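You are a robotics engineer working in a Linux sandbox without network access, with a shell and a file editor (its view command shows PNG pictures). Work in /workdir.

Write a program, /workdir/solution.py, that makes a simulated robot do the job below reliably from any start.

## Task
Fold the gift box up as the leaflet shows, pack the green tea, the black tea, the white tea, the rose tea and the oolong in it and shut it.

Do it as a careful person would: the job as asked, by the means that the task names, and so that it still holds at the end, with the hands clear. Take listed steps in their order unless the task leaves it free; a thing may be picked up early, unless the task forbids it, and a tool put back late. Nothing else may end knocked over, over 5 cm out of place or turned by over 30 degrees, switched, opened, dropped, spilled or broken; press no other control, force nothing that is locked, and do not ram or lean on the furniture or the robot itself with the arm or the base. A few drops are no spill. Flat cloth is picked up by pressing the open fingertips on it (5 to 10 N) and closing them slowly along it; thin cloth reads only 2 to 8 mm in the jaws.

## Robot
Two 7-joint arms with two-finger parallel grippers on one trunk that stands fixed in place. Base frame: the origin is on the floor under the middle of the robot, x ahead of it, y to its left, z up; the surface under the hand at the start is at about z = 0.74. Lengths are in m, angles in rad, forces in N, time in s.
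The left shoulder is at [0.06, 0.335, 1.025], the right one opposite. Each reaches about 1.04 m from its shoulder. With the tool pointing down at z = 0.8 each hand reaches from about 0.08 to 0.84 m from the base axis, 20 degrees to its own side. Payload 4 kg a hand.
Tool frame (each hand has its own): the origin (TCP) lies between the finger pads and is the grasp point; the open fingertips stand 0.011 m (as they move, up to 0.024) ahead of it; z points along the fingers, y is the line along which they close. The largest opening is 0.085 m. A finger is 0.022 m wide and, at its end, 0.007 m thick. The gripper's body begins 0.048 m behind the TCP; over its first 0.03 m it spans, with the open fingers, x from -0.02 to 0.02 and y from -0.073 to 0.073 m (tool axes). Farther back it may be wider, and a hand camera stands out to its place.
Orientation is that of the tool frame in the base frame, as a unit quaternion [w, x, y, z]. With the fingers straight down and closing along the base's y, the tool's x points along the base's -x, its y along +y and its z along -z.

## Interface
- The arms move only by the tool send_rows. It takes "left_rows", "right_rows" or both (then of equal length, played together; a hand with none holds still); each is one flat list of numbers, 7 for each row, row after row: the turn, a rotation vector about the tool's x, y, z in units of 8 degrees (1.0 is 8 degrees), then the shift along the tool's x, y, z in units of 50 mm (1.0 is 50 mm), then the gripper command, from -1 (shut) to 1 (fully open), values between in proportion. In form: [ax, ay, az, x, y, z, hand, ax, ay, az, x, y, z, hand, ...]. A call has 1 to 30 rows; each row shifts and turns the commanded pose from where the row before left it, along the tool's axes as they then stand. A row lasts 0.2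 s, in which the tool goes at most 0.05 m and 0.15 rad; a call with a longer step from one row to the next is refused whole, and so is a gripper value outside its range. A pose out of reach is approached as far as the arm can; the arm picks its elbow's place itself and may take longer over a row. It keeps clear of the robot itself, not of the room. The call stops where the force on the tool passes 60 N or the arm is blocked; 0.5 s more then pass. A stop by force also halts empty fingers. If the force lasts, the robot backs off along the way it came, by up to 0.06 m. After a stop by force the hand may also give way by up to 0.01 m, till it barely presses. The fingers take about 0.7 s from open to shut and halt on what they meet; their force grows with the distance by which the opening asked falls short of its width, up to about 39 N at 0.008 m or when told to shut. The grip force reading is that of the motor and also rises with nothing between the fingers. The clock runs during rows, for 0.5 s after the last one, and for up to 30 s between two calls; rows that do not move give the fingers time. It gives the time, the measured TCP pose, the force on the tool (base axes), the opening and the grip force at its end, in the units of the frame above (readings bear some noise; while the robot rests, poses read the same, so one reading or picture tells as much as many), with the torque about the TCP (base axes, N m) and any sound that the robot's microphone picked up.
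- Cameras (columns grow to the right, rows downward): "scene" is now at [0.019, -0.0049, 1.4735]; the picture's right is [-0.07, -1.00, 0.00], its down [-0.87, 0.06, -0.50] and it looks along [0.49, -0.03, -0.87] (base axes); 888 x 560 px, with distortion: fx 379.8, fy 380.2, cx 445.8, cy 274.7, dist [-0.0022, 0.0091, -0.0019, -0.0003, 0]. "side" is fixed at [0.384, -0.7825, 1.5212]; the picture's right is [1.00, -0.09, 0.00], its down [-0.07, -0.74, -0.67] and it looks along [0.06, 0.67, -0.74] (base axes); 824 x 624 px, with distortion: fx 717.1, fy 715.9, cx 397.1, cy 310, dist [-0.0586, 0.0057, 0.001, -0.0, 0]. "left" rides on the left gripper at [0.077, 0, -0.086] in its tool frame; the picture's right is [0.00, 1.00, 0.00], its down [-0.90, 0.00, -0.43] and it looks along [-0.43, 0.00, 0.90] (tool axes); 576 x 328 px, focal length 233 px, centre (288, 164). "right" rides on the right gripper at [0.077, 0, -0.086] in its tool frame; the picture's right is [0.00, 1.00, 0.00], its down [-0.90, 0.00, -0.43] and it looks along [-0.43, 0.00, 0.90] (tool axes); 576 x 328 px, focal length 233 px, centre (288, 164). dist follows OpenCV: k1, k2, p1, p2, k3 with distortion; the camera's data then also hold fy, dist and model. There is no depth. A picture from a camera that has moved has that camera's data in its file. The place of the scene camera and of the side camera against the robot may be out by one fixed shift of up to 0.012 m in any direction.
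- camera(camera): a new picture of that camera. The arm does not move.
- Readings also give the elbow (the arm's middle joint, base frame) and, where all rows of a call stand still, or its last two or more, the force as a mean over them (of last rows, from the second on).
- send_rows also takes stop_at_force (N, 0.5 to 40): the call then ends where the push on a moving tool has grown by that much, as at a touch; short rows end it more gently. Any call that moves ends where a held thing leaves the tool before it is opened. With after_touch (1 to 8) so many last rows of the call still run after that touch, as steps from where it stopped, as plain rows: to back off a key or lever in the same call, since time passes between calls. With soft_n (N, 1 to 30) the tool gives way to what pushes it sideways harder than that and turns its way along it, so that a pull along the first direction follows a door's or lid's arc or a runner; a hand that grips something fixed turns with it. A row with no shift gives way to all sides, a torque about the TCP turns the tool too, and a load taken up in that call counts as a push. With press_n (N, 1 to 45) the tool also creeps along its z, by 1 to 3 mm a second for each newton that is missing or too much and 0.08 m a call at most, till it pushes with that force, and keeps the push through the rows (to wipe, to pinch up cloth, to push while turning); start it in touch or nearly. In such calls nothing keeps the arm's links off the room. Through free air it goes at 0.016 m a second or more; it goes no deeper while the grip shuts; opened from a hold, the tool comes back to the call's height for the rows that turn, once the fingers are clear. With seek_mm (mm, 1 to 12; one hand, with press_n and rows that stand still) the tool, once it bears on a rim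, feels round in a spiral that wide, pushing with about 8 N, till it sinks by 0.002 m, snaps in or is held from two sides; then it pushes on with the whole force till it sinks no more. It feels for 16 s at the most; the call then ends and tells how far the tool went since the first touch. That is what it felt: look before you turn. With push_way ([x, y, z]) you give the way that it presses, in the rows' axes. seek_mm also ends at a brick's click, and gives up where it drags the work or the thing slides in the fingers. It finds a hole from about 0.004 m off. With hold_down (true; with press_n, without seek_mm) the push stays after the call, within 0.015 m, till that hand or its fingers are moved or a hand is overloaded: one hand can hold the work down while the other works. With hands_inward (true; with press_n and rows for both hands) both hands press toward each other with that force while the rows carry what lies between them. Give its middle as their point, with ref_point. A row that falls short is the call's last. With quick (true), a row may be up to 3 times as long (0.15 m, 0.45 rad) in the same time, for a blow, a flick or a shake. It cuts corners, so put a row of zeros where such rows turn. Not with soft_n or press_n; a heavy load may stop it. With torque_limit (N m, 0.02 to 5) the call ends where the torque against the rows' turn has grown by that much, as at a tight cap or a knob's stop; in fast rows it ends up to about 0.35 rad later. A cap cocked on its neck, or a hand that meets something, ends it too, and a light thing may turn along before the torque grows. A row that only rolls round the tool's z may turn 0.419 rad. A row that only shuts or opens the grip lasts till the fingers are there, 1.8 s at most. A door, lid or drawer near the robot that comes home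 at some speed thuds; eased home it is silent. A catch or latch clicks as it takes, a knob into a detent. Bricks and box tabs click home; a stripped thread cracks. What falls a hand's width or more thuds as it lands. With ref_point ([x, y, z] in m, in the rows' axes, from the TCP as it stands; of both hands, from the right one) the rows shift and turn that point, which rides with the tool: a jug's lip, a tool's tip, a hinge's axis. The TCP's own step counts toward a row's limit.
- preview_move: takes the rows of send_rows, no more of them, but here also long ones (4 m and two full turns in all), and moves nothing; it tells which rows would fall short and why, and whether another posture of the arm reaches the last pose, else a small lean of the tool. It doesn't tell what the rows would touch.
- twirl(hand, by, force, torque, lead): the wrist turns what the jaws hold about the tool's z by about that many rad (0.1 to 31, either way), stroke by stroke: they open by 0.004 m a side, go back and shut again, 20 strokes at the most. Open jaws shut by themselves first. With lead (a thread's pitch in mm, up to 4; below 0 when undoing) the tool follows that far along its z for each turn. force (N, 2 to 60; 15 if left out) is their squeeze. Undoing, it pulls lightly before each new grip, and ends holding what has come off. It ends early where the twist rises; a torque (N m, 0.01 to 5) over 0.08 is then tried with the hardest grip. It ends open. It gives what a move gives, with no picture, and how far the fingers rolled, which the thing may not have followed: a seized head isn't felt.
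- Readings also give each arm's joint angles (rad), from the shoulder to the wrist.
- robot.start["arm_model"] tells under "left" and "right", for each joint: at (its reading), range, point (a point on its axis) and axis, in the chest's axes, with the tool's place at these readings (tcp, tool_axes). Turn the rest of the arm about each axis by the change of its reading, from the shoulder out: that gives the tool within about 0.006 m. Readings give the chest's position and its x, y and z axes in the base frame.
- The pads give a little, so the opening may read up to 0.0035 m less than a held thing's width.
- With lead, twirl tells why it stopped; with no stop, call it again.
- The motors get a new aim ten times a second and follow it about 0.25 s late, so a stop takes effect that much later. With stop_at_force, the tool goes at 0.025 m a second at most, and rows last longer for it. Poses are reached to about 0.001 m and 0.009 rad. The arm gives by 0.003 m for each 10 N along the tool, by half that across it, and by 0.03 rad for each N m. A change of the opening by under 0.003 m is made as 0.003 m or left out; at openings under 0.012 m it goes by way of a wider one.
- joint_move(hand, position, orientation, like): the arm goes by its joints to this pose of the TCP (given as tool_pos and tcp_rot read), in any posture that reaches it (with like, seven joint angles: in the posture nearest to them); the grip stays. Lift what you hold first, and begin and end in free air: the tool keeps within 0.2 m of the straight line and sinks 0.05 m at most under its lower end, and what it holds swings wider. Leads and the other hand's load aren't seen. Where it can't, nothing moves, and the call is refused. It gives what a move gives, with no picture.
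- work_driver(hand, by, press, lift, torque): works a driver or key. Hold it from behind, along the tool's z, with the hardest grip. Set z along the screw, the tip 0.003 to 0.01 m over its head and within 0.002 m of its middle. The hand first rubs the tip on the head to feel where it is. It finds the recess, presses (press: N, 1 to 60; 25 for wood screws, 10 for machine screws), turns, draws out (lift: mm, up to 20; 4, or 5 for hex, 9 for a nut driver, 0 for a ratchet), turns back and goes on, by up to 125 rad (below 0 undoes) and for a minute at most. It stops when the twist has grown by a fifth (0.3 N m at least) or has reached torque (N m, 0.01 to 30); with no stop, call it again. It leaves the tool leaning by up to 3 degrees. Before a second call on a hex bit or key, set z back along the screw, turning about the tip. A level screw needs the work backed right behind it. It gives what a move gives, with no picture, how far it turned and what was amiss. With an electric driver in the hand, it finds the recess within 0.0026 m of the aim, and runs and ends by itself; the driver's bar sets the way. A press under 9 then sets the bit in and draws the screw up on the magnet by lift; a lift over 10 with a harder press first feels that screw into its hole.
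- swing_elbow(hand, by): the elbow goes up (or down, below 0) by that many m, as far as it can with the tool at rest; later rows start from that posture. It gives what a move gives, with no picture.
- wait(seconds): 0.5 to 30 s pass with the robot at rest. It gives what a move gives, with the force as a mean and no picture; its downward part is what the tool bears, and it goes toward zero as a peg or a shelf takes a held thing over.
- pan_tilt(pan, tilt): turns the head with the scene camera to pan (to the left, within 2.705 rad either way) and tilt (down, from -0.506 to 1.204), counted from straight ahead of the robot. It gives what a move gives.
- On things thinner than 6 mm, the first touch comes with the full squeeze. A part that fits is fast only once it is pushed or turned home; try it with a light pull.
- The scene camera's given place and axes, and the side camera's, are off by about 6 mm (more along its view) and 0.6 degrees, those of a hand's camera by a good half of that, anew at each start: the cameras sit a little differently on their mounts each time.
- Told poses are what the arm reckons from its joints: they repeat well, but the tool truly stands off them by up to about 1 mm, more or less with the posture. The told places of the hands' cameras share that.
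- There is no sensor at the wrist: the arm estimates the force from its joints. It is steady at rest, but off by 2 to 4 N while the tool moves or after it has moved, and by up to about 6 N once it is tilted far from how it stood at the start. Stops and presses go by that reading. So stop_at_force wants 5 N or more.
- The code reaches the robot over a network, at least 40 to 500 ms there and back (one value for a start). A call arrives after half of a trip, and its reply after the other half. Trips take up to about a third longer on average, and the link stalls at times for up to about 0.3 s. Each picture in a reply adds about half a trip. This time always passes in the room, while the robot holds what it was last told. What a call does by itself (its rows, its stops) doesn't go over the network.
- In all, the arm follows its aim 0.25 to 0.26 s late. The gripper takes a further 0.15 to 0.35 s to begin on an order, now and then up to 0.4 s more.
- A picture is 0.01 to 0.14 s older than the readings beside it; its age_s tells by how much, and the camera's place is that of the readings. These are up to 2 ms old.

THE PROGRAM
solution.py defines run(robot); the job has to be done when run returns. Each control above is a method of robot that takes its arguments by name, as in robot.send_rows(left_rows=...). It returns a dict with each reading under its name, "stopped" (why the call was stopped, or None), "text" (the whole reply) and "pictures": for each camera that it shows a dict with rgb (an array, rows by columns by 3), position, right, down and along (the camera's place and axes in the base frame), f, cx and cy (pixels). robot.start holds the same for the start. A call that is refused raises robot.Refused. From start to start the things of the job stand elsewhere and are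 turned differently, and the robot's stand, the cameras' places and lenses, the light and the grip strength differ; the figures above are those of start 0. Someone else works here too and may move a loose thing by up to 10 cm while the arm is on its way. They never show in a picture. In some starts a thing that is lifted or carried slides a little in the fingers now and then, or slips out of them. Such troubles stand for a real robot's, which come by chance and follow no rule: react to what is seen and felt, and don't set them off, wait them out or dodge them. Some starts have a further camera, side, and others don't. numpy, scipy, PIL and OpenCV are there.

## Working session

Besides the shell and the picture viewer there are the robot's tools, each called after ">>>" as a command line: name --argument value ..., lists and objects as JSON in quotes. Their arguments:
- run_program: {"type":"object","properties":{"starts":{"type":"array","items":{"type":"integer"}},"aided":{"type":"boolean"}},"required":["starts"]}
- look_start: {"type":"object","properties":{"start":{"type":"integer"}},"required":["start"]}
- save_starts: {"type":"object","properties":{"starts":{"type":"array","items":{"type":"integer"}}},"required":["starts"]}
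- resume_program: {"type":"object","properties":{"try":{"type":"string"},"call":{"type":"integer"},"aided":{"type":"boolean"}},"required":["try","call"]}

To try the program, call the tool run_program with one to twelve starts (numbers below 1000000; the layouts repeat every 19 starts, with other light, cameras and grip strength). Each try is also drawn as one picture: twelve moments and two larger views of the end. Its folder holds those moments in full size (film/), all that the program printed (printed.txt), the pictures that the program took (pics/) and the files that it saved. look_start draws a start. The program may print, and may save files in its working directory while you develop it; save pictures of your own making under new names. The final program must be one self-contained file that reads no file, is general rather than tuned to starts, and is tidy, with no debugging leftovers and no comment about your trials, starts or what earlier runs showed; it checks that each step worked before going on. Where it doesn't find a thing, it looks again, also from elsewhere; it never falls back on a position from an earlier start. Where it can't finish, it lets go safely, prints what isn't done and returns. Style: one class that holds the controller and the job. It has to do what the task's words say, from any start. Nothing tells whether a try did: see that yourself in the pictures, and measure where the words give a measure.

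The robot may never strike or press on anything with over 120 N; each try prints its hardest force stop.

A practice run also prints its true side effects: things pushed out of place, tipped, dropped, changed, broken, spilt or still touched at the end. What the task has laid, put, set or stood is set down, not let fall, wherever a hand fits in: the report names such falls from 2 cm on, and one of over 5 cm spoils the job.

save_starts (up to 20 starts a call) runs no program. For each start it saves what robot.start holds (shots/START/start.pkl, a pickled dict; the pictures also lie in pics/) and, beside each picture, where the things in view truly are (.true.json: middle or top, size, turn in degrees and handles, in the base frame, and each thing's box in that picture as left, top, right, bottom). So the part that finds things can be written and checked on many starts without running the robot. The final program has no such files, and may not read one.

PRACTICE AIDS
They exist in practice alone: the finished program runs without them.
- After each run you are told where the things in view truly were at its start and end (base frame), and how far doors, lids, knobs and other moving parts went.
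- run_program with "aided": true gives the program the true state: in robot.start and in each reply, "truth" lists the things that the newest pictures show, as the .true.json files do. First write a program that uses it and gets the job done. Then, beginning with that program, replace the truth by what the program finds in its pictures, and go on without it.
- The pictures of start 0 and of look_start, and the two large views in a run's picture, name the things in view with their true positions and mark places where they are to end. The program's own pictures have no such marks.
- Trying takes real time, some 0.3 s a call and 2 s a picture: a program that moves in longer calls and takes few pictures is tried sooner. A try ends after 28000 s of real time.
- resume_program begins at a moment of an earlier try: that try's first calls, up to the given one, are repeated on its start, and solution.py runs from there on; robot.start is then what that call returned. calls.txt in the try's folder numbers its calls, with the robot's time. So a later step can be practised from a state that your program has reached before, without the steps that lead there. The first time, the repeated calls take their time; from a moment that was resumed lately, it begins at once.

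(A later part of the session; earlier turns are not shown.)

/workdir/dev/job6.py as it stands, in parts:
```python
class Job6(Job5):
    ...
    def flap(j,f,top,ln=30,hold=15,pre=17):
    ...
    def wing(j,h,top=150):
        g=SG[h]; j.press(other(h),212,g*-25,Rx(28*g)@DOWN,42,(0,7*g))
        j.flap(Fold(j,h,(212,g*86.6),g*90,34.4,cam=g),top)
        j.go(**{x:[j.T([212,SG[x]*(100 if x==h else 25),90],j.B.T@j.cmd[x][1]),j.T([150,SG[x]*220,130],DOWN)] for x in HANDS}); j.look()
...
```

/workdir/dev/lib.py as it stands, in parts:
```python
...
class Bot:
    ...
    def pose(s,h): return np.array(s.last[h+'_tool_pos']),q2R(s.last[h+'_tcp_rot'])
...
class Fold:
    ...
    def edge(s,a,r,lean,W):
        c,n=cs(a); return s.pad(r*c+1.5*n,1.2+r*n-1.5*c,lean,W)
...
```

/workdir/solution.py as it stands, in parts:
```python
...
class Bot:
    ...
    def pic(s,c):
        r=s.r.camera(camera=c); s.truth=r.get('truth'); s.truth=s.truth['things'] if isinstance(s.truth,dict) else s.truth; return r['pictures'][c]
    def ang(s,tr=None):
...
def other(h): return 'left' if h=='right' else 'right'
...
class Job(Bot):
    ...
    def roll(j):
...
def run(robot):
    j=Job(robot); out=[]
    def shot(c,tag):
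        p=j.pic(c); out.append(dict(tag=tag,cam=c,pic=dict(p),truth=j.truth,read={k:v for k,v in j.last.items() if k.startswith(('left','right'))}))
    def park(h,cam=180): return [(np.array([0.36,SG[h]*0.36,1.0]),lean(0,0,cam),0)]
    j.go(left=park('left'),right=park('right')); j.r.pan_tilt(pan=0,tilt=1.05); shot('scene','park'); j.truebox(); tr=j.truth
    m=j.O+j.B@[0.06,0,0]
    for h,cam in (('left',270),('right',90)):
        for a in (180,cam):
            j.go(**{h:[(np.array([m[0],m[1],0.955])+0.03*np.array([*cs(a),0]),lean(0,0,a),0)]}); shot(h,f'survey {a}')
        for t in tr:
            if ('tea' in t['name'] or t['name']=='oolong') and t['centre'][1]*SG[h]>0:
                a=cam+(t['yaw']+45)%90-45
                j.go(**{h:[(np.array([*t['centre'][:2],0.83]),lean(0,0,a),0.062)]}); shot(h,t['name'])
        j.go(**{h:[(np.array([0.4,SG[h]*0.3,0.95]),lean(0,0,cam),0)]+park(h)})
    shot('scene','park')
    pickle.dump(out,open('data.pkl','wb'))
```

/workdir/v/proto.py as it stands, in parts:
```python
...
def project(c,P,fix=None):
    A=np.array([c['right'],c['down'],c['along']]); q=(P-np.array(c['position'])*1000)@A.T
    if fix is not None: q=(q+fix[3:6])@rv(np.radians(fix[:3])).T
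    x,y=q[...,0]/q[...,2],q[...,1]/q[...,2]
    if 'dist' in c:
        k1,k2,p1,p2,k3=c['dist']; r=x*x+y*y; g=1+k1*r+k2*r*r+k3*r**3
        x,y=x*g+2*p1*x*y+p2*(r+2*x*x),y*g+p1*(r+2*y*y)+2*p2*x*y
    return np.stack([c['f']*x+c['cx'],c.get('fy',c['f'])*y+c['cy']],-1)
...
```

```bash
cd /workdir/v && cat > head.py <<'E'
"""Fold the gift box up from its flat blank, pack the five teas in it and shut it.

Lengths are in mm and angles in degrees.  The box frame has its origin on the table under the
middle of the box's floor, with u toward the lid, v to the left and z up.  A pose of the box or
of a tea is (x, y, yaw) in the base frame.
"""
import re
from types import SimpleNamespace

import cv2
import numpy as np
from scipy.spatial.transform import Rotation

HANDS = ("left", "right")
SIGN = {"left": 1, "right": -1}
OTHER = {"left": "right", "right": "left"}
SHOULDER = {hand: np.array([60.0, 335 * SIGN[hand], 1025]) for hand in HANDS}
WRIST = 305             # from the TCP back to the wrist
REACH = (262, 705)      # how near to its shoulder, and how far from it, a wrist can go
OPEN = 85               # widest opening of the jaws
TIP_RADIUS = 6          # the shut fingertips are round across the jaws
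TABLE = 740.0
HALF = 1.4              # half the card's thickness; the creases lie at this height

TEAS = ("green tea", "black tea", "white tea", "rose tea", "oolong")
TEA_WIDTH, TEA_HEIGHT = 44, 17
SLOTS = ((35, 53), (35, -53), (-29, 53), (-29, -53), (3, 0))    # (u, v) of the teas in the box


def across(half):
    """Outline that is symmetric about the u axis, from its left half."""
    return half + [(u, -v) for u, v in half[::-1]]


# Panels of the blank: the panel each hangs on, and its convex outline (u, v) when flat.
# The edge from the last corner back to the first lies on its crease.
PANELS = {
    "floor": (None, across([(-81.5, 91.5), (81.5, 91.5)])),
    "front wall": ("floor", across([(-81.5, 92), (-124.5, 92)])),
    "wall top": ("front wall", across([(-124.5, 88.7), (-131.2, 88.7)])),
    "inner wall": ("wall top", across([(-131.2, 88.7), (-172.1, 85.9)])),
    "back wall": ("floor", across([(81.5, 91), (124.5, 91)])),
    "lid": ("back wall", across([(124.5, 86.6), (278, 86.6)])),
    "flap": ("lid", across([(278, 82.5), (313.3, 70.3)])),
}
for _hand in HANDS:
    for _name, _parent, _outline in (
            ("side", "floor", [(-78.3, 91.5), (-78.3, 134.5), (78.3, 134.5), (78.3, 91.5)]),
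            ("front ear", _hand + " side",
             [(-78.3, 94), (-133.7, 94), (-133.7, 122.6), (-113.6, 132.6), (-78.3, 132.6)]),
            ("back ear", _hand + " side",
             [(78.3, 94), (129.2, 94), (129.2, 122.6), (109.2, 132.6), (78.3, 132.6)]),
            ("wing", "lid", [(131, 86.6), (134.4, 96.6), (141.2, 104.7), (153.1, 113.3),
                             (170, 122), (258.3, 122), (272.2, 86.6)])):
        PANELS[f"{_hand} {_name}"] = (_parent, [(u, v * SIGN[_hand]) for u, v in _outline])


def cos_sin(angle):
    return np.cos(np.radians(angle)), np.sin(np.radians(angle))


def turn(axis, angle):
    """Rotation matrix about a unit axis."""
    return Rotation.from_rotvec(np.radians(angle) * np.asarray(axis, float)).as_matrix()


def yawed(angle):
    c, s = cos_sin(angle)
    return np.array([[c, -s, 0], [s, c, 0], [0, 0, 1]])


def wrapped(angle, period=360):
    return (angle + period / 2) % period - period / 2


def hand_down(camera=180, tilt=0, toward=0):
    """Orientation of a hand that points down, with its camera at one azimuth and its top tilted
    toward another."""
    return turn(yawed(toward)[:, 1], tilt) @ yawed(camera) @ np.diag([1, -1, -1])


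def finger_length(opening):
    """How far the fingertips stand ahead of the TCP."""
    return np.sqrt(57.5 ** 2 - (opening / 2 - 5.7) ** 2) - 32.8


def on_panel(angle, radius, off=HALF):
    """(out, up) from a crease on the table to a point of a panel raised by that angle; off is
    counted from the middle of the card toward its outer face."""
    c, s = cos_sin(angle)
    return radius * c + off * s, HALF + radius * s - off * c


def placed(pose, points):
    """Base-frame place of points given in the frame of a pose."""
    return np.asarray(points, float) @ yawed(pose[2]).T + [pose[0], pose[1], TABLE]


def seen_from(pose, points):
    """Base-frame points in the frame of a pose."""
    return (np.asarray(points, float) - [pose[0], pose[1], TABLE]) @ yawed(pose[2])


class GiftBoxJob:
    """Controller for both arms and the cameras, and the job itself."""

    def __init__(self, robot):
        self.robot = robot
        self.reply = robot.start
        self.aim = {hand: (*self.measured(hand), OPEN) for hand in HANDS}
        self.carrying = False
        self.pose = None                            # of the box
        self.angle = dict.fromkeys(PANELS, 0.0)     # of each panel at its crease
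        self.teas = {}                              # pose of each tea
        self.table_edge = None
        self.setup_vision()

E
cat > motion.py <<'E'
    # ------------------------------------------------------------------ moving

    def measured(self, hand):
        w, x, y, z = self.reply[hand + "_tcp_rot"]
        return (1000 * np.array(self.reply[hand + "_tool_pos"]),
                Rotation.from_quat([x, y, z, w]).as_matrix())

    def opening(self, hand):
        return 1000 * self.reply[hand + "_grip_width"]

    def force(self, hand):
        """Force on the hand, in the axes of the box."""
        return np.array(self.reply[hand + "_force"]) @ yawed(self.pose[2])

    def at(self, point, rot, opening=0, rows=1, offset=(0, 0, 0), frame=None):
        """Waypoint that puts the middle of the fingertips, or a point offset from it in the
        tool's axes, at a point of the box frame (or of another one)."""
        frame = self.pose if frame is None else frame
        rot = yawed(frame[2]) @ rot
        lead = np.array([0, 0, finger_length(opening)]) + offset
        return placed(frame, point) - rot @ lead, rot, opening, rows

    def ball_at(self, centre, rot, rows=1):
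        """Waypoint for the centre of the shut fingertips' rounding."""
        return self.at(centre, rot, 0, rows, offset=(0, 0, -TIP_RADIUS))

    def still(self, hand, seconds):
        return (*self.aim[hand], round(seconds / 0.2))

    def plan(self, hand, way, step):
        """Rows that lead through the waypoints, each with the aim at which it ends."""
        place, rot, _ = self.aim[hand]
        rows = []
        for goal, goal_rot, opening, least in way:
            spin = Rotation.from_matrix(rot.T @ goal_rot).as_rotvec(degrees=True)
            count = int(np.ceil(max(least, np.linalg.norm(goal - place) / step,
                                    np.linalg.norm(spin) / 8) - 1e-6))
            shift = (goal - place) / count
            for _ in range(count):
                row = [*(spin / count / 8), *(shift @ rot / 50), 2 * opening / OPEN - 1]
                place = place + shift
                rot = rot @ Rotation.from_rotvec(spin / count, degrees=True).as_matrix()
                rows.append((row, (place, rot, opening)))
        return rows

    def move(self, ways, step=45):
        """Play the waypoints of one or both hands; raises RuntimeError if they fall short."""
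        plans = {hand: self.plan(hand, way, step) for hand, way in ways.items()}
        length = max(map(len, plans.values()))
        for rows in plans.values():
            row, aim = rows[-1]
            rows += [([0] * 6 + row[6:], aim)] * (length - len(rows))
        for first in range(0, length, 30):
            self.reply = self.robot.send_rows(**{
                hand + "_rows": [float(x) for row, _ in rows[first:first + 30] for x in row]
                for hand, rows in plans.items()})
            why = self.reply["stopped"]
            if not why and "out of reach" not in self.reply["text"]:
                for hand, rows in plans.items():
                    self.aim[hand] = rows[first:first + 30][-1][1]
                continue
            row = re.search(r"row (\d+)", why or "")
            index = min(first + (int(row.group(1)) - 1 if row else 0), length - 1)
            rest = {hand: [(*aim, 1) for _, aim in plans[hand][index:]] if hand in plans
                    else [self.still(hand, 0.2)] for hand in HANDS}
            for hand in HANDS if why else plans:
                self.aim[hand] = (*self.measured(hand), rest[hand][0][2])
            if why and "left the tool" in why and not self.carrying:
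                return self.move(rest, step)    # only a panel has slid off a finger
            raise RuntimeError(why or "a pose is out of reach")

    def go(self, hand, *way, step=45):
        self.move({hand: way}, step)

    def swing(self, hand, goal):
        """Waypoints to a goal in free air, with the wrist turning the way that it has room for."""
        def azimuth(rot):
            middle = 180 + 135 * SIGN[hand]
            upright = Rotation.align_vectors([[0, 0, -1]], [rot[:, 2]])[0].as_matrix() @ rot
            return middle + wrapped(np.degrees(np.arctan2(upright[1, 0], upright[0, 0])) - middle)

        place, rot, _ = self.aim[hand]
        start, end = azimuth(rot), azimuth(goal[1])
        if abs(end - start) < 120:
            return [goal]
        return [((place + goal[0]) / 2, hand_down((start + end) / 2), goal[2], 1), goal]

    def approach(self, goals):
        """Bring hands through free air to the waypoints from which their work begins."""
        self.move({hand: self.swing(hand, goal) for hand, goal in goals.items()})

    def park(self):
        """Raise both hands to the sides, from where their cameras look at the box."""
        goals = {hand: (np.array([430.0, 300 * SIGN[hand] - 40, 970]),
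                        hand_down(180, 30, 90 * SIGN[hand]), OPEN, 1) for hand in HANDS}
        rises = {}
        for hand, (place, rot, opening) in self.aim.items():
            if place[2] < TABLE + 130:
                rises[hand] = [(np.array([*place[:2], TABLE + 130]), rot, opening, 1)]
        if rises:
            self.move(rises)
        self.approach(goals)

    def back_off(self):
        """After a move has fallen short, let go and draw both hands back along their fingers."""
        self.carrying = False
        for hand in HANDS:
            place, rot = self.measured(hand)
            opening = min(OPEN, self.opening(hand) + 15)
            try:
                self.go(hand, (place, rot, opening, 4), (place - 60 * rot[:, 2], rot, opening, 3))
            except RuntimeError:
                pass

    def hold_down(self, hand, u, v, rot, force, shove=(0, 0)):
        """Press the card on the table with the shut fingertips, with a set sideways force too."""
        self.go(hand, self.at((u, v, 8), rot), self.at((u, v, 8), rot), step=25)
        free = self.force(hand)
        point = np.array([u, v, 4.3 - force / 2.4])
        for attempt in range(4):
            self.go(hand, self.at(point, rot, rows=1 if attempt else 3))
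            excess = self.force(hand) - free - (-shove[0], -shove[1], force)
            if np.abs(excess).max() < 3:
                break
            point += np.clip(excess / (1.5, 1.5, 2.3), -6, 6)

E
cat > fold.py <<'E'
    # ------------------------------------------------------------------ folding

    def crease(self, u, v, outward, camera):
        """Makers of waypoints in the upright plane across a crease that lies on the table: out is
        the distance beyond the crease, and tilt leans the hand's top outward."""
        normal = yawed(outward)[:, 0]

        def spot(out, up):
            return np.array([u, v, up]) + out * normal

        def rot(tilt):
            return hand_down(camera, tilt, outward)

        def pad(out, up, tilt, opening=OPEN, rows=1):
            offset = (0, np.sign(rot(tilt)[:, 1] @ normal) * opening / 2, 0)
            return self.at(spot(out, up), rot(tilt), opening, rows, offset)

        def tip(out, up, tilt, rows=1):
            return self.at(spot(out, up), rot(tilt), 0, rows)

        def ball(angle, radius, tilt, depth=0, rows=1):
            centre = spot(*on_panel(angle, radius, HALF + TIP_RADIUS - depth))
            return self.ball_at(centre, rot(tilt), rows)

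        return SimpleNamespace(pad=pad, tip=tip, ball=ball)

    def catch_edge(self, hand, crease, width, preload):
        """Set the outer finger of the open jaws on the table and its pad against a panel's edge."""
        self.go(hand, crease.pad(width + 7, 5, 5, rows=2), crease.pad(width + 7, -2, 5, rows=2),
                crease.pad(width - preload, -2, 5, rows=3), step=30)

    def fold_over(self, hand, panel, u, v, width, top, preload):
        """Fold a side or a wing so far inward that it springs back to upright."""
        side, holder = SIGN[hand], OTHER[hand]
        crease = self.crease(u, side * v, 90 * side, 180)
        hold = (u, -25 * side if "wing" in panel else -5 * side)
        lean = hand_down(180, 28, -90 * side)
        flat = self.angle[panel] < 22
        self.begin({holder: self.at((*hold, 70), lean),
                    hand: crease.pad(width + 7, 60, 5) if flat else crease.tip(width + 14, 60, 30)})
        self.hold_down(holder, *hold, lean, 42, (0, 7 * side))
        if flat:
            self.catch_edge(hand, crease, width, preload)
            self.go(hand, *(crease.pad(*on_panel(a, width - preload * min(1, (100 - a) / 60)), 5 + a / 4)
                            for a in np.linspace(10, 76, 7)))
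            self.go(hand, crease.pad(width + 5, 24, 25), crease.pad(width + 12, 42, 30),
                    crease.tip(width + 14, 42, 30, 4))
        lever = 0.7 * width
        self.go(hand, crease.tip(width + 10, 3, 30, 2), crease.tip(width - 2, 3, 30))
        self.go(hand, *(crease.ball(a, lever, 30, 2.8) for a in np.linspace(45, top, 8)),
                crease.ball(top, lever, 30, 2.8, rows=20))
        self.go(hand, *(crease.ball(a, lever, 30) for a in np.linspace(top - 15, 65, 5)),
                crease.tip(30, 65, 10))

    def fold_side(self, hand, attempt):
        self.fold_over(hand, hand + " side", 0, 91.5, 43, 139, 14 + 2 * attempt)

    def fold_wing(self, hand, attempt):
        self.fold_over(hand, hand + " wing", 212, 86.6, 34.4, 156 + 6 * attempt, 17 + 2 * attempt)

    def fold_ears(self, hand, attempt):
        """Sweep both ears of a side inward and pinch each back against the side, so that it
        springs to square; then set the side upright."""
        side, holder = SIGN[hand], OTHER[hand]
        lean, down = hand_down(180, 28, -90 * side), hand_down()
        ends = [end for end, name in ((-1, " front ear"), (1, " back ear"))
                if not self.ear_is_in(hand + name)]

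        def jaws(end, u, v, z, opening=40, rows=1):
            point = (end * (78.3 + u), side * (v + opening / 2), z)
            return self.at(point, down, opening, rows)

        self.begin({holder: self.at((0, -5 * side, 70), lean),
                    hand: jaws(ends[0] if ends else 1, 36, 145, 60)})
        self.hold_down(holder, 0, -5 * side, lean, 25)
        pinch = 14 - attempt
        for end in ends:
            self.go(hand, jaws(end, 36, 145, 60))
            self.go(hand, *(jaws(end, *point) for point in (
                (36, 145, 22), (37, 120, 22), (38, 100, 9), (36, 75, 9), (28, 66, 9), (-22, 66, 12))), step=20)
            self.go(hand, *(jaws(end, -22, 92 - gap, 14, gap, rows)
                            for gap, rows in ((30, 2), (20, 2), (pinch, 14))))
            self.go(hand, jaws(end, -22, 66, 14, rows=3), jaws(end, 5, 66, 20), jaws(end, 22, 66, 22),
                    jaws(end, 22, 66, 60), step=20)
        tilted = hand_down(180, 15, 90 * side)
        self.go(hand, *(self.at((0, side * v, z), tilted, rows=rows) for v, z, rows in (
            (120, 62, 1), (120, 30, 1), (95, 30, 3), (95, 30, 2), (120, 30, 1), (120, 62, 1))))

    def on_front(self, angles, radius, v, rot, depth=0, rows=1):
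        """Waypoint with the shut fingertips on the outer face of the inner wall, given the angles
        of the front wall, the wall top and the inner wall."""
        point = np.array([-81.5, HALF])
        for total, length in zip(np.cumsum(angles), (43, 6.7, radius)):
            c, s = cos_sin(total)
            point += length * np.array([-c, s])
        point -= (HALF + TIP_RADIUS - depth) * np.array([s, c])
        return self.ball_at((point[0], v, point[1]), rot, rows)

    def crease_front(self, attempt):
        """Bend the inner wall up while the front wall lies flat, so that it stands as a hook."""
        lean = hand_down(270, 35, 0)
        crease = self.crease(-124.5, 0, 180, 90)
        width, preload = 46.5, 9 + 2 * attempt
        self.begin({"left": self.at((15, 0, 70), lean), "right": crease.pad(width + 7, 60, 5)})
        self.hold_down("left", 15, 0, lean, 38, (-5, 0))
        self.catch_edge("right", crease, width, preload)
        self.go("right", *(crease.pad(*on_panel(a, width - preload), min(5, 10 - a / 4))
                           for a in (10, 20, 30, 40, 50, 55)))
        self.go("right", crease.pad(width + 5, 22, 10), crease.pad(width + 18, 30, 25),
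                crease.tip(width + 20, 34, 25, 4))
        self.go("left", self.at((15, 0, 30), lean), self.at((-102, 0, 70), lean))
        self.hold_down("left", -102, 0, lean, 30)

        def rot(bend):
            return hand_down(90, 27 + 0.11 * bend, 180)

        def push(bend, depth, rows):
            return self.on_front((0, bend, 15), 35.5 - bend / 10, 0, rot(bend), depth, rows)

        self.go("right", self.ball_at((-185, 0, 9), hand_down(90, 25, 180)),
                self.ball_at((-165, 0, 9), rot(10), 2))
        self.go("right", *(push(bend, 3.9, 2) for bend in (25, 45, 65, 85, 100)), push(100, 3.9, 3))
        self.go("right", *(push(bend, 0, 1) for bend in (80, 60, 35)), crease.tip(55, 20, 25),
                crease.tip(60, 70, 20))
        self.go("left", self.at((-102, 0, 30), lean), self.at((-60, 0, 70), lean))

    def roll_front(self, attempt):
        """Raise the front wall with one hand, roll the inner wall over the ears with the other
        and pinch the two walls together."""
        lean, roller = hand_down(270, 35, 0), hand_down(270, 40, 0)
        crease = self.crease(-81.5, -20, 180, 90)
        self.begin({"left": self.at((15, 0, 70), lean), "right": crease.pad(80, 70, 25)})
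        self.hold_down("left", 15, 0, lean, 30, (-3, 0))
        self.go("right", crease.pad(75, 15, 33, rows=2), crease.pad(62, 1, 33, rows=2),
                crease.pad(50, 1, 33, rows=2), crease.pad(40, 1, 33, rows=3))
        self.go("right", *(crease.pad(*on_panel(a, radius), 33 + 0.12 * a, rows=3) for a, radius in (
            (12, 39), (25, 38), (40, 37), (55, 36), (70, 36), (87, 36))))

        def outer(*stages):
            for stage in stages:
                self.go("right", crease.pad(*stage))

        outer((0.5, 36, 45, 40, 6), (0.5, 36, 35, 37, 2), (0.5, 36, 25, 36, 2), (0.5, 35, 14, 35, 2))
        self.go("left", self.at((15, 25, 65), roller), self.on_front((87, 88, 15), 28, 25, roller, -14),
                self.on_front((87, 88, 15), 28, 25, roller, 4.4, 3))
        outer((1, 35, 5, 55, 3))
        for bend, depth in ((30, 3.3), (45, 3.9), (58, 4.4)):
            self.go("left", self.on_front((90, 92, bend), 28, 25, roller, depth, 2))
        outer((8.5, 35, 0, 55, 2), (8.5, 4.5, 0, 55, 4), (2.5, 4.5, 0, 36, 2), (1.5, 4.5, 0, 28, 2),
              (1.5, 5, 0, 24, 2))
        self.go("left", self.ball_at((-30, 25, 35), roller, 2), self.ball_at((-10, 25, 70), roller))
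        outer((1.5, 6, 0, 20, 2), *((1.5, 7, 0, gap, 2) for gap in (16, 12, 9, 5)), (1.5, 2, 0, 5, 2),
              (6.5, 6, 0, 24, 4), (6.5, 60, 0, 24, 2))

    def lock_front(self, attempt):
        """Press on the top of the front wall till its tabs click into the floor's slots."""
        down = hand_down()
        self.begin({"right": self.at((-78, 0, 70), down)})
        self.go("right", self.at((-78, 0, 52), down), self.at((-78, 0, 32), down, rows=12),
                self.at((-78, 0, 32), down, rows=3))
        self.go("right", self.at((-78, 0, 70), down, rows=2))

    def drag_tray(self, goal):
        """Take the front wall in the right hand and slide the tray to a pose."""
        down = hand_down(90)
        self.begin({"right": self.at((-78, 0, 70), down, 40)})
        self.go("right", self.at((-78, 0, 25), down, 40), self.at((-78, 0, 25), down, 5, 5), step=25)
        self.pose = np.array(goal, float)
        self.go("right", self.at((-78, 0, 25), down, 5, 4), step=20)
        self.go("right", self.at((-78, 0, 25), down, 40, 4), self.at((-78, 0, 80), down, 40))

    def fold_flap(self, attempt):
        """Fold the lid's flap in only so far that it stays springy: its spring holds the lid shut."""
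        lean = hand_down(180, 25, 180)
        crease = self.crease(278, 0, 0, 90)
        width, preload = 33, 17 + 2 * attempt
        self.begin({"left": self.at((160, 0, 70), lean), "right": crease.pad(width + 8, 70, 5)})
        self.hold_down("left", 160, 0, lean, 42, (7, 0))
        self.catch_edge("right", crease, width + 1, preload + 1)
        self.go("right", *(crease.pad(*on_panel(a, width - preload * min(1, (130 - a) / 90)), 5)
                           for a in np.linspace(10, 76, 7)))
        self.go("right", *(crease.pad(*on_panel(a, width - 6), 5, rows=rows)
                           for a, rows in ((90, 1), (105, 1), (120, 1), (120, 15))))
        self.go("right", crease.pad(15, 24, 5), crease.pad(32, 24, 5), crease.pad(32, 70, 5))

    def raise_back(self, attempt):
        """Hold the tray by its front wall and swing the back wall up by the lid's flap."""
        grip, lean = np.array([-78, 48, 27.0]), hand_down(270, 40, 90)
        back = -lean[:, 2]

        def by_flap(wall, flap, opening=0, pull=4, up=0, out=0, rows=1):
            c, s = cos_sin(wall)
            crease = np.array([81.5, 0, HALF]) + (196.5 + pull) * np.array([c, 0, s])
            tilt = turn((0, 1, 0), 90 - wall - flap)
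            return self.at(crease + tilt @ (out, 0, 12 + up), tilt @ hand_down(90), opening, rows)

        def swung(wall, pull):
            return by_flap(wall, 90 - 0.52 * wall, pull=pull)

        self.begin({"left": self.at(grip + 70 * back, lean, 30), "right": by_flap(0, 90, 50, 0, 90, 7)})
        self.go("left", self.at(grip, lean, 30), self.at(grip, lean, 5, 4), step=30)
        self.pose = np.array([420.0, BOX_Y, 0])
        self.move({"left": [self.at(grip, lean, 5, 4)], "right": [by_flap(0, 90, 50, 0, 60, 7, 4)]}, step=20)
        self.go("right", by_flap(0, 90, 50, 0, out=7), by_flap(0, 90, 0, 0, rows=5), step=30)
        self.go("right", *(swung(wall, 4) for wall in (*range(0, 91, 10), 98, 107)))
        self.go("right", self.still("right", 3))
        self.go("right", *(swung(wall, 2) for wall in range(95, 54, -10)), by_flap(48, 65, 0, 1),
                by_flap(48, 65, 40, 1, rows=4), by_flap(48, 65, 40, 1, 50))
        self.go("left", self.at(grip, lean, 20, 4), self.at(grip + 110 * back, lean, 20))

    def shut_lid(self, attempt):
        """Draw the lid down with the rear finger of the open right hand while the front finger
        tucks the flap in; the left hand keeps the tray from sliding, first in front, then behind."""
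        front_rot = turn((1, 0, 0), -25) @ hand_down(180, 26, 180)
        round_rot, back_rot = hand_down(180, 10, 90), hand_down(180, 35, 90)
        stop = np.array([-83.5, 10, 22]) + 11 * front_rot[:, 0]

        def on_lid(wall, lid, distance):
            c, s = cos_sin(wall + lid)
            return (np.array([81.5, 0]) + on_panel(wall, 43, 0)
                    + distance * np.array([c, s]) + HALF * np.array([s, -c]))

        def rear(point, tilt, opening, rows=1):
            return self.at((point[0], -15, point[1]), hand_down(90, tilt, 180), opening, rows,
                           offset=(0, opening / 2, 0))

        def behind_lid(wall, lid, gap=0, up=0):
            return rear(on_lid(wall, lid, 154.5) + (gap, up - 24), 0, 66)

        def clamp(ajar, flap, press, rows):
            out, up = on_panel(flap, 20)
            out += 153.5 - 129
            return rear(on_lid(90, 90 - ajar, 129 - press), np.degrees(np.arctan2(up, out)) - ajar,
                        np.hypot(out, up), rows)

        wall, lid = self.angle["back wall"], self.angle["lid"] + 2
        high = behind_lid(wall, lid, 18, 70)
        self.approach({"right": (high[0] + (0, -190, 0), *high[1:])})
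        self.begin({"left": self.at(stop + (-10, 0, 60), front_rot), "right": high})
        self.move({"left": [self.at(stop + (-6, 0, 0), front_rot), self.at(stop, front_rot)],
                   "right": [behind_lid(wall, lid, 18)]})
        self.go("right", *(behind_lid(a, lid) for a in np.linspace(wall, 80, 6)))
        self.go("right", *(rear(on_lid(90, a, 130), 0, 66) for a in (5, 12, 20, 28, 36)))
        self.go("right", *(rear(on_lid(90, a, 131), 0, 58) for a in (44, 52, 60)))
        self.go("left", self.at(stop + (-15, 10, 4), front_rot),
                self.at((-125, 60, 30), turn((1, 0, 0), -15) @ hand_down(180, 12, 180)),
                self.at((-110, 140, 50), round_rot))
        self.move({"right": [rear(on_lid(90, 68, 131), 0, 58, 3)],
                   "left": [self.at((105, 150, 70), round_rot)]})
        self.go("left", self.at((105, -10, 70), back_rot), self.at((103, -10, 26), back_rot),
                self.at((94, -10, 26), back_rot, rows=2))
        self.go("right", rear(on_lid(90, 73, 129), 8, 58, 2), clamp(17, 45, 0, 3))
        self.move({"right": [clamp(17, a, 4.5 * (a - 60) / 43, 2) for a in (60, 75, 90, 103)],
                   "left": [self.at((89.5, -10, 26), back_rot, rows=8)]})
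        self.go("right", *(clamp(ajar, 103, 4.5, 2) for ajar in (14, 11, 9)))
        for ajar in (7, 5, 3, 1, 0):
            point = on_lid(90, 90 - ajar, 126.8 - 0.2 * ajar)
            self.move({"right": [rear(point, np.degrees(np.arcsin((point[1] - 48.5) / 31)), 31, 2)],
                       "left": [self.at((94 - 0.75 * max(ajar - 3, 0), -10, 26), back_rot, rows=2)]})
        self.go("right", self.still("right", 3), rear((-45, 60), 0, 31, 4), rear((-45, 110), 0, 31))
        self.go("left", self.at((110, -10, 26), back_rot, rows=3), self.at((110, 60, 110), back_rot))

E
sed -i 's/^TEAS = (/BOX_Y = -55.0           # the box is worked on to the right of the camera'"'"'s pole\n\nTEAS = (/' head.py
```

```text
(no output)
```

```bash
cd /workdir/v && cat > tea.py <<'E'
    # ------------------------------------------------------------------ teas

    def in_box_frame(self, tea, pose=None):
        """(u, v) of a tea's pose, seen from the box or from another pose."""
        return seen_from(self.pose if pose is None else pose, (*tea[:2], TABLE))[:2]

    def in_the_way(self, tea, path, margin=0):
        """Whether a tea lies where the blank passes on a path, or where the hands work at its end."""
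        for index, pose in enumerate(path, 1):
            u, v = self.in_box_frame(tea, pose)
            if -220 - margin < u < 360 + margin and abs(v) < margin + (195 if index == len(path) else 180):
                return True
        return False

    def is_packed(self, name):
        if name not in self.teas:
            return False
        tea = self.teas[name]
        return (np.linalg.norm(self.in_box_frame(tea) - SLOTS, axis=1).min() < 12
                and abs(wrapped(tea[2] - self.pose[2], 90)) < 20)

    def reaches(self, hand, waypoint):
        wrist = waypoint[0] - WRIST * waypoint[1][:, 2]
        return REACH[0] < np.linalg.norm(wrist - SHOULDER[hand]) < REACH[1]

    def on_tea(self, frame, tilt, lift, opening, rows=1):
        """Waypoint with the jaws round a tea that is lifted so far off the table; the frame's yaw
        is the azimuth of the hand's camera."""
        place, rot, _, _ = self.at((0, 0, 7 + lift), hand_down(0, tilt), TEA_WIDTH, frame=frame)
        return place, rot, opening, rows

    def choose_grip(self, hand, name):
        """(frame, tilt, opening) of the grip on a tea that leaves the hand the most room."""
        x, y, yaw = self.teas[name]
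        things = [placed(self.pose, self.rim_points(self.angle)[0])]
        things += [placed(tea, TEA_RIM) for other, tea in self.teas.items() if other != name]
        things = np.vstack(things)
        grips = []
        for quarter in range(-1, 3):
            azimuth = 180 + 90 * SIGN[hand] * (1 + quarter) + wrapped(yaw, 90)
            if SIGN[hand] * (azimuth - 180) < -10:
                continue
            for tilt in (0, 12, -12, 22, -22):
                frame = (x, y, azimuth)
                if not all(self.reaches(hand, self.on_tea(frame, tilt, lift, 0)) for lift in (0, 70)):
                    continue
                place, rot, _, _ = self.on_tea(frame, tilt, 0, 0)
                side, gap, ahead = ((things - place) @ rot).T
                height = finger_length(TEA_WIDTH) - ahead
                for opening in (64, 54):
                    room = np.max([
                        side - np.interp(height, (38, 45, 100, 105), (11, 14, 20, 99)),
                        -side - np.interp(height, (38, 45, 100, 105), (11, 14, 20, 56)),
                        abs(gap) - np.interp(height, (0, 35, 42), (opening / 2 + 8, opening / 2 + 13, 75)),
                        -4 * height], axis=0).min()
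                    score = min(room, 10) - abs(quarter) - abs(tilt) / 8 - (64 - opening) / 4
                    grips.append((score, frame, tilt, opening))
        if not grips:
            raise RuntimeError(f"the {name} is out of reach")
        return max(grips, key=lambda grip: grip[0])[1:]

    def holds_tea(self, hand):
        return self.opening(hand) < TEA_WIDTH + 4 and self.reply[hand + "_grip_force"] > 8

    def move_tea(self, hand, name, route):
        """Pick a tea up and set it down; route gives its (frame, lift) on the way and at the end
        from the frame in which it is gripped."""
        frame, tilt, opening = self.choose_grip(hand, name)
        self.approach({hand: self.on_tea(frame, tilt, 120, opening)})
        self.go(hand, self.on_tea(frame, tilt, 65, opening))
        frame = self.sight_tea(hand, name, frame)
        floor = 2 * HALF * self.is_inside(frame)
        grip = TEA_WIDTH - 4
        self.go(hand, self.on_tea(frame, tilt, 45, opening), self.on_tea(frame, tilt, floor, opening),
                self.on_tea(frame, tilt, floor, opening), self.on_tea(frame, tilt, floor, grip, 5), step=20)
        if not self.holds_tea(hand):
            raise RuntimeError(f"the jaws have missed the {name}")
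        *way, (goal, floor) = route(frame)
        self.carrying = True
        self.go(hand, *(self.on_tea(spot, tilt, lift, grip) for spot, lift in way), step=30)
        self.go(hand, self.on_tea(goal, tilt, floor + 6, grip), self.on_tea(goal, tilt, floor - 0.3, grip, 2),
                step=15)
        self.carrying = False
        self.go(hand, self.on_tea(goal, tilt, floor, 51, 4), self.on_tea(goal, tilt, 70, 51), step=25)

    def is_inside(self, tea):
        u, v = self.in_box_frame(tea)
        return abs(u) < 80 and abs(v) < 90

    def set_aside(self, name, path):
        """Carry a tea to the nearest free place that is out of the way."""
        tea = self.teas[name]
        others = [other[:2] for key, other in self.teas.items() if key != name]
        spots = [np.array([x, y], float) for x in range(int(self.table_edge) + 70, 660, 15)
                 for y in range(-450, 451, 15)]
        hand = "left" if self.in_box_frame(tea)[1] > 0 else "right"
        spots = [spot for spot in spots if not self.in_the_way(spot, path, 20)
                 and self.in_box_frame(spot, path[-1])[1] * SIGN[hand] > 0
                 and np.linalg.norm(spot - SHOULDER[hand][:2]) > 310
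                 and all(np.linalg.norm(spot - other) > 85 for other in others)]
        if not spots:
            raise RuntimeError(f"there is no free place for the {name}")
        spot = min(spots, key=lambda spot: np.linalg.norm(spot - tea[:2]))

        def route(frame):
            goal = (*spot, frame[2])
            lift = 51 if self.is_inside(frame) else 24
            return [(frame, lift), (goal, lift), (goal, 0)]

        self.move_tea(hand, name, route)
        self.teas[name] = np.array([*spot, tea[2]])

    def pack_tea(self, name, attempt):
        """Carry a tea round to the box's side, low over its wall and down into a free slot."""
        if name not in self.teas:
            self.search_tea(name)
        tea = self.teas[name]
        v = self.in_box_frame(tea)[1]
        hand = "left" if v > 0 else "right"
        others = [self.in_box_frame(other) for key, other in self.teas.items() if key != name]
        free = [slot for slot in SLOTS if all(np.abs(other - slot).max() > 46 for other in others)]
        if not free:
            raise RuntimeError(f"there is no free place in the box for the {name}")
        slot = max(free, key=lambda slot: slot[1] * SIGN[hand])

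        def spot(u, v):
            return (*placed(self.pose, (u, v, 0))[:2], self.pose[2] + 180 + 90 * SIGN[hand])

        def route(frame):
            if self.is_inside(frame):
                way = [(frame, 26), (spot(*slot), 26)]
            else:
                lift = 24 if abs(v) > 150 else 51
                way = [(frame, lift), ((*spot(slot[0], 180 * SIGN[hand])[:2], frame[2]), lift),
                       (spot(slot[0], 180 * SIGN[hand]), lift), (spot(slot[0], 140 * SIGN[hand]), 51),
                       (spot(*slot), 51)]
            return way + [(spot(*slot), 2 * HALF)]

        self.move_tea(hand, name, route)

    # ------------------------------------------------------------------ placing the blank

    def slide_path(self, goal):
        """Poses that lead the flat blank to a goal without its reaching farther back than it has to."""
        corners = [(u, v, 0) for _, outline in PANELS.values() for u, v in outline]
        path = np.linspace(self.pose, goal, 9)
        back = np.array([placed(pose, corners)[:, 0].max() for pose in path])
        path[:, 0] -= np.maximum(0, back - max(back[0], back[-1]))
        return path

    def slide_blank(self, path):
        """Slide the flat blank with a fingertip in each notch between a back ear and a wing."""
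        def finger(hand, pose, v, z, rows=1):
            point = (141, v * SIGN[hand], z)
            rot = hand_down(0, 12, 90 * SIGN[hand])
            toward = seen_from(pose, SHOULDER[hand]) - point
            for tilt in range(0, 40, 2):
                tilted = turn(yawed(np.degrees(np.arctan2(toward[1], toward[0])))[:, 1], tilt) @ rot
                centre = np.add(point, (0, 0, TIP_RADIUS + 11 * abs(tilted[2, 0])))
                waypoint = self.at(centre, tilted, 0, rows, (0, 0, -TIP_RADIUS), pose)
                if self.reaches(hand, waypoint):
                    return waypoint
            raise RuntimeError("the blank is out of reach")

        def both(stages, step):
            self.move({hand: [finger(hand, *stage) for stage in stages] for hand in HANDS}, step)

        self.begin({hand: finger(hand, path[0], 128, 60) for hand in HANDS})
        both([(path[0], 128, 5), (path[0], 128, -1, 2), (path[0], 114.5, -1, 3)], 25)
        both([(pose, 114.5, -1) for pose in path[1:]], 15)
        both([(path[-1], 126, -1, 2), (path[-1], 126, 60)], 25)

E
cat > job.py <<'E'
    # ------------------------------------------------------------------ the job

    def ear_is_in(self, name):
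        return self.angle[name] > 84

    def front_is_locked(self):
        return self.angle["wall top"] > 85 and self.angle["front wall"] > 85 and 80 < self.angle["inner wall"] < 96

    def is_near(self, goal):
        return np.linalg.norm(self.pose[:2] - goal[:2]) < 12 and abs(wrapped(self.pose[2] - goal[2])) < 5

    def clear_way(self, path):
        """Set aside the teas that lie in the way; tells whether there were any."""
        names = [name for name, tea in self.teas.items() if self.in_the_way(tea, path)]
        for name in sorted(names, key=lambda name: -abs(self.in_box_frame(self.teas[name])[1])):
            self.set_aside(name, path)
            self.park()
        return bool(names)

    def step(self, what, done, act, tries=3, way=None):
        """Repeat an action till a look shows its result; way gives the poses of the box that have to
        be clear of teas first."""
        attempt = 0
        for _ in range(tries + 4):
            if done() or attempt == tries:
                break
            try:
                if not (way and self.clear_way(way())):
                    attempt += 1
                    act(attempt - 1)
            except (RuntimeError, self.robot.Refused) as trouble:
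                print(f"{what}: {trouble}")
                self.back_off()
            self.look()
        if not done():
            raise RuntimeError(f"could not {what}")

    def fold(self, what, done, act, tries=3):
        self.step(what, done, act, tries, lambda: [self.pose])

    def fold_up(self):
        angle = self.angle
        goal = np.array([np.clip(self.table_edge + 150, 410, 460), BOX_Y, 0])
        self.step("slide the blank into place", lambda: self.is_near(goal),
                  lambda _: self.slide_blank(self.slide_path(goal)), 4, lambda: self.slide_path(goal))
        for hand in ("right", "left"):
            self.fold(f"fold the {hand} side up", lambda: angle[hand + " side"] > 72,
                      lambda attempt: self.fold_side(hand, attempt))
        for hand in HANDS:
            self.fold(f"fold the {hand} ears in",
                      lambda: self.ear_is_in(hand + " front ear") and self.ear_is_in(hand + " back ear"),
                      lambda attempt: self.fold_ears(hand, attempt))
        self.fold("bend the inner wall", lambda: angle["wall top"] + angle["inner wall"] > 45, self.crease_front)
        self.fold("roll the inner wall over", lambda: angle["front wall"] > 80, self.roll_front, 1)
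        self.fold("lock the front wall", self.front_is_locked, self.lock_front, 2)
        for hand in ("right", "left"):
            self.fold(f"fold the {hand} wing in", lambda: angle[hand + " wing"] > 80,
                      lambda attempt: self.fold_wing(hand, attempt))
        goal = np.array([370, BOX_Y, 0])
        self.fold("draw the tray near", lambda: angle["flap"] > 48 or self.is_near(goal), lambda _: self.drag_tray(goal))
        self.fold("fold the flap in", lambda: angle["flap"] > 48, self.fold_flap)
        self.fold("raise the back wall", lambda: angle["back wall"] > 30, self.raise_back)

    def pack(self):
        for name in TEAS:
            self.step(f"pack the {name}", lambda: self.is_packed(name),
                      lambda attempt: self.pack_tea(name, attempt), 5)

    def is_shut(self):
        return self.angle["back wall"] + self.angle["lid"] > 176

    def run(self):
        try:
            self.survey()
            self.fold_up()
            self.pack()
            self.step("shut the lid", self.is_shut, self.shut_lid, 1)
        except (RuntimeError, self.robot.Refused) as trouble:
            print(f"Not done: {trouble}.")


def run(robot):
    GiftBoxJob(robot).run()
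E
cat > see0.py <<'E'
    # ------------------------------------------------------------------ seeing

    def setup_vision(self):
        points, normals, panels, cut = [], [], [], []
        for index, (name, (parent, outline)) in enumerate(PANELS.items()):
            corners = np.array(outline, float)
            for side, (a, b) in enumerate(zip(corners, np.roll(corners, -1, 0))):
                length = np.linalg.norm(b - a)
                normal = np.array([b[1] - a[1], a[0] - b[0]]) / length
                normal *= np.sign(normal @ (a - corners.mean(0)))
                count = max(1, int(length / 5))
                for t in (np.arange(count) + 0.5) / count:
                    points.append([*(a + t * (b - a)), HALF])
                    normals.append([*normal, 0])
                    panels.append(index)
        self.rim = SimpleNamespace(point=np.array(points), normal=np.array(normals), panel=np.array(panels))

    def panel_frames(self, angle):
        """Rotation and shift that take each panel from the flat blank to its folded place."""
        frames = {}
        for name, (parent, outline) in PANELS.items():
            if parent is None:
                frames[name] = (np.eye(3), np.zeros(3))
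                continue
            a, b = np.array([*outline[0], HALF]), np.array([*outline[-1], HALF])
            axis = (b - a) / np.linalg.norm(b - a)
            axis *= np.sign(np.cross(axis, np.array([*outline[1], HALF]) - a)[2])
            bend = turn(axis, angle[name])
            rot, shift = frames[parent]
            frames[name] = (rot @ bend, shift + rot @ (a - bend @ a))
        return tuple(np.array(part) for part in zip(*frames.values()))

    def rim_points(self, angle):
        rots, shifts = self.panel_frames(angle)
        rots, shifts = rots[self.rim.panel], shifts[self.rim.panel]
        return (np.einsum("nij,nj->ni", rots, self.rim.point) + shifts,
                np.einsum("nij,nj->ni", rots, self.rim.normal), rots[:, :, 2])

E
python3 - <<'E'
s=open('/workdir/v/head.py').read()
s=s.replace('SLOTS = (','TEA_RIM = np.array([(u, v, TEA_HEIGHT) for u in range(-22, 23, 11) for v in range(-22, 23, 11)\n                    if 22 in (abs(u), abs(v))], float)\nSLOTS = (')
s=s.replace('REACH = (262, 705) ','REACH = (260, 712) ')
open('/workdir/v/head.py','w').write(s)
E
cat > aid0.py <<'E'


# ---------------------------------------------------------------- development only
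import pickle, sys
np.set_printoptions(precision=1, suppress=True, linewidth=220)
SHORT = {"front wall": "A", "wall top": "B", "inner wall": "C", "back wall": "D", "lid": "E", "flap": "F"}
def short(n): return SHORT.get(n) or "".join(w[0] for w in n.split())
def things(t): return t["things"] if isinstance(t, dict) else (t or [])
def hinge_name(n): return n[9:].replace("lid wing", "wing").replace("lid flap", "flap")
class Counted:
    def __init__(s, r): s._r = r; s.n = 0; s.start = r.start; s.Refused = r.Refused
    def __getattr__(s, k):
        def f(**kw):
            s.n += 1; return getattr(s._r, k)(**kw)
        return f
class Dev(GiftBoxJob):
    def __init__(s, robot):
        s.log = open("log.txt", "w"); s.data = []; s.prev = {}
        super().__init__(Counted(robot))
    def say(s, *a): print(*a, file=s.log, flush=True)
    def changes(s, truth):
        o = []
        for t in things(truth):
            if "now" in t:
                n = short(hinge_name(t["name"]))
                if abs(t["now"] - s.prev.get(n, 0)) > 1.5: o.append(f"{n}={t['now']:.0f}"); s.prev[n] = t["now"]
            elif t["name"] == "gift box" and s.pose is not None:
                d = seen_from(s.pose, 1000 * np.array(t["centre"])); a = wrapped(t["yaw"] + 90 - s.pose[2])
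                if abs(d[:2]).max() > 1.6 or abs(a) > 1.1 or d[2] > 2.5: o.append(f"box({d[0]:.0f},{d[1]:.0f},{d[2]:.0f},{a:.0f})")
        return " ".join(o)
    def move(s, ways, step=45):
        f = sys._getframe(1)
        while f.f_code.co_name in ("go", "move", "approach", "begin", "outer", "both"): f = f.f_back
        try: super().move(ways, step)
        finally:
            o = ""
            if s.pose is not None:
                for h in ways:
                    p, R = s.measured(h); tip = seen_from(s.pose, p + R[:, 2] * finger_length(s.opening(h)))
                    o += f" |{h[0]} {np.round(tip).astype(int).tolist()} F{np.round(s.force(h)).astype(int).tolist()} w{s.opening(h):.1f} g{s.reply[h + '_grip_force']:.0f}".replace(", ", ",")
            s.say(s.robot.n, f"{s.reply['time_s']:.0f}s {f.f_code.co_name}:{f.f_lineno}{o}", s.changes(s.reply.get("truth")), s.reply.get("heard") or "", (s.reply["stopped"] or "")[:90],
                  *[l[:200] for l in s.reply["text"].split("\n") if "out of reach" in l])
    def shoot(s, cam, tag):
        r = s.robot.camera(camera=cam); s.truth = things(r.get("truth"))
        s.data.append(dict(n=s.robot.n, tag=tag, cam=cam, pic={k: v for k, v in r["pictures"][cam].items() if k != "rgb"}, truth=s.truth,
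                           read={k: v for k, v in s.reply.items() if k.startswith(("left", "right"))}))
        pickle.dump(s.data, open("data.pkl", "wb"))
        return r["pictures"][cam]
    def take_truth(s):
        for t in s.truth:
            if t["name"] == "gift box": s.pose = np.array([1000 * t["centre"][0], 1000 * t["centre"][1], wrapped(t["yaw"] + 90)])
            elif "now" in t: s.angle[hinge_name(t["name"])] = t["now"]
            elif t["name"] in TEAS: s.teas[t["name"]] = np.array([1000 * t["centre"][0], 1000 * t["centre"][1], t["yaw"]])
    def look(s):
        s.park()
        for cam in ("scene", "left", "right"): s.shoot(cam, "park"); s.take_truth()
        line = f"LOOK {s.robot.n} {s.reply['time_s']:.0f}s {s.pose} " + " ".join(f"{short(n)}={a:.0f}" for n, a in s.angle.items() if abs(a) > 2)
        s.say(line, [s.reply[h + "_joint angles"] for h in HANDS]); s.last_line = line
    def survey(s):
        s.robot.pan_tilt(pan=0, tilt=1.05); s.look(); s.table_edge = EDGE(s)
    def begin(s, goals):
        s.approach(goals); s.shoot("right" if "right" in goals else "left", "begin")
    def sight_tea(s, hand, name, frame):
        s.shoot(hand, name); s.take_truth(); t = s.teas[name]
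        if np.linalg.norm(t[:2] - frame[:2]) > 15: raise RuntimeError("tea moved")
        return (t[0], t[1], frame[2] + wrapped(t[2] - frame[2], 90))
def EDGE(s):
    p = s.shoot("scene", "park"); x = np.arange(400, 150, -2.); y = np.arange(-400, 400, 10.); X, Y = np.meshgrid(x, y, indexing="ij")
    d = np.stack([X, Y, 0 * X + TABLE], -1) - 1000 * p["position"]; z = d @ p["along"]
    im = cv2.remap(p["rgb"], (p["f"] * (d @ p["right"]) / z + p["cx"]).astype(np.float32), (p["f"] * (d @ p["down"]) / z + p["cy"]).astype(np.float32), 1).astype(float)
    m = np.median(im, 1).sum(1); e = x[np.argmax(m < 0.75 * m[:20].mean())]; s.say("edge", e); return e
def run(robot):
    j = Dev(robot); j.run(); print(j.last_line)
E
cat > mk.sh <<'E'
#!/bin/bash
cd /workdir/v; cat head.py motion.py ${SEE:-see.py} fold.py tea.py job.py "$@" > ../solution.py; python3 -m py_compile ../solution.py
E
chmod +x mk.sh; SEE=see0.py ./mk.sh aid0.py; echo ok
```

```text
ok
```

>>> run_program --starts '[8]' --aided true

```text
start 8: the program ran to its end; ended at 312 s after 179 calls; force stops 0; side effects: none; picture: runs/066_start8/film.png
truly, at the start (base frame, m): gift box middle [0.355, 0.021, 0.741], turned -96.0 degrees; green tea middle [0.353, 0.386, 0.748], turned 90.0 degrees; gift box inside top [0.357, 0.021, 0.743], turned -96.0 degrees; black tea middle [0.516, 0.228, 0.748], turned -21.0 degrees; white tea middle [0.408, 0.212, 0.748], turned 135.0 degrees; rose tea middle [0.289, -0.293, 0.748], turned -51.0 degrees; oolong middle [0.39, -0.188, 0.748], turned 128.0 degrees; gift box right lid wing middle [0.546, -0.104, 0.741], turned to 0.0 degrees (shut 90.0, open 0.0); gift box right back ear middle [0.445, -0.102, 0.741], turned to 0.0 degrees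 (shut 90.0, open 0.0); gift box lid middle [0.555, -0.001, 0.741], turned to 0.0 degrees (shut 90.0, open 0.0); gift box right side middle [0.343, -0.091, 0.741], turned to 0.0 degrees (shut 90.0, open 0.0); gift box back wall middle [0.458, 0.01, 0.741], turned to -0.0 degrees (shut 90.0, open 0.0); gift box left back ear middle [0.47, 0.122, 0.741], turned to 0.0 degrees (shut 90.0, open 0.0); gift box left side middle [0.368, 0.134, 0.741], turned to 0.0 degrees (shut 90.0, open 0.0); gift box lid flap middle [0.648, -0.012, 0.741], turned to 0.0 degrees (shut 90.0, open 0.0); gift box left lid wing middle [0.57, 0.101, 0.741], turned to 0.0 degrees (shut 90.0, open 0.0)
truly, at the end (base frame, m): gift box middle [0.397, -0.034, 0.742], turned -91.0 degrees; green tea middle [0.353, 0.386, 0.748], turned 90.0 degrees; gift box inside top [0.399, -0.034, 0.743], turned -91.0 degrees; black tea middle [0.516, 0.228, 0.748], turned -21.0 degrees; white tea middle [0.408, 0.212, 0.748], turned 135.0 degrees; rose tea middle [0.289, -0.293, 0.748], turned -51.0 degrees; oolong middle [0.388, -0.269, 0.748], turned 128.0 degrees; gift box left side middle [0.4, 0.062, 0.763], turned to 77.9 degrees (shut 90.0, open 0.0); gift box right side middle [0.395, -0.129, 0.763], turned to 78.4 degrees (shut 90.0, open 0.0); gift box left back ear middle [0.476, 0.037, 0.768], turned to 91.8 degrees (shut 90.0, open 0.0); gift box right back ear middle [0.473, -0.107, 0.767], turned to 91.9 degrees (shut 90.0, open 0.0); gift box left front ear middle [0.322, 0.038, 0.768], turned to 93.6 degrees (shut 90.0, open 0.0); gift box right front ear middle [0.318, -0.101, 0.768], turned to 91.8 degrees (shut 90.0, open 0.0); gift box left lid wing middle [0.604, 0.065, 0.742], turned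 to 0.0 degrees (shut 90.0, open 0.0); gift box right lid wing middle [0.599, -0.142, 0.741], turned to 0.0 degrees (shut 90.0, open 0.0); gift box back wall middle [0.501, -0.036, 0.742], turned to -0.0 degrees (shut 90.0, open 0.0)
truly, parts that move: gift box right lid wing turns from 90 (shut) to 0 (open) degrees: 0 at the start, -0.1 to 0 on the way, 0 at the end; gift box right back ear turns from 90 (shut) to 0 (open) degrees: 0 at the start, -5.8 to 161.7 on the way, 91.9 at the end; gift box lid turns from 90 (shut) to 0 (open) degrees: 0 at the start, 0 to 0 on the way, 0 at the end; gift box right side turns from 90 (shut) to 0 (open) degrees: 0 at the start, 0 to 137.2 on the way, 78.4 at the end; gift box back wall turns from 90 (shut) to 0 (open) degrees: -0 at the start, -0.1 to -0 on the way, -0 at the end; gift box left back ear turns from 90 (shut) to 0 (open) degrees: 0 at the start, -3.9 to 161.7 on the way, 91.8 at the end; gift box left side turns from 90 (shut) to 0 (open) degrees: 0 at the start, 0 to 136.3 on the way, 77.9 at the end; gift box lid flap turns from 90 (shut) to 0 (open) degrees: 0 at the start, 0 to 0 on the way, 0 at the end
Not done: could not bend the inner wall.
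LOOK 179 312s [397. -34.  -1.] ls=78 lfe=94 lbe=92 rs=78 rfe=92 rbe=92
```

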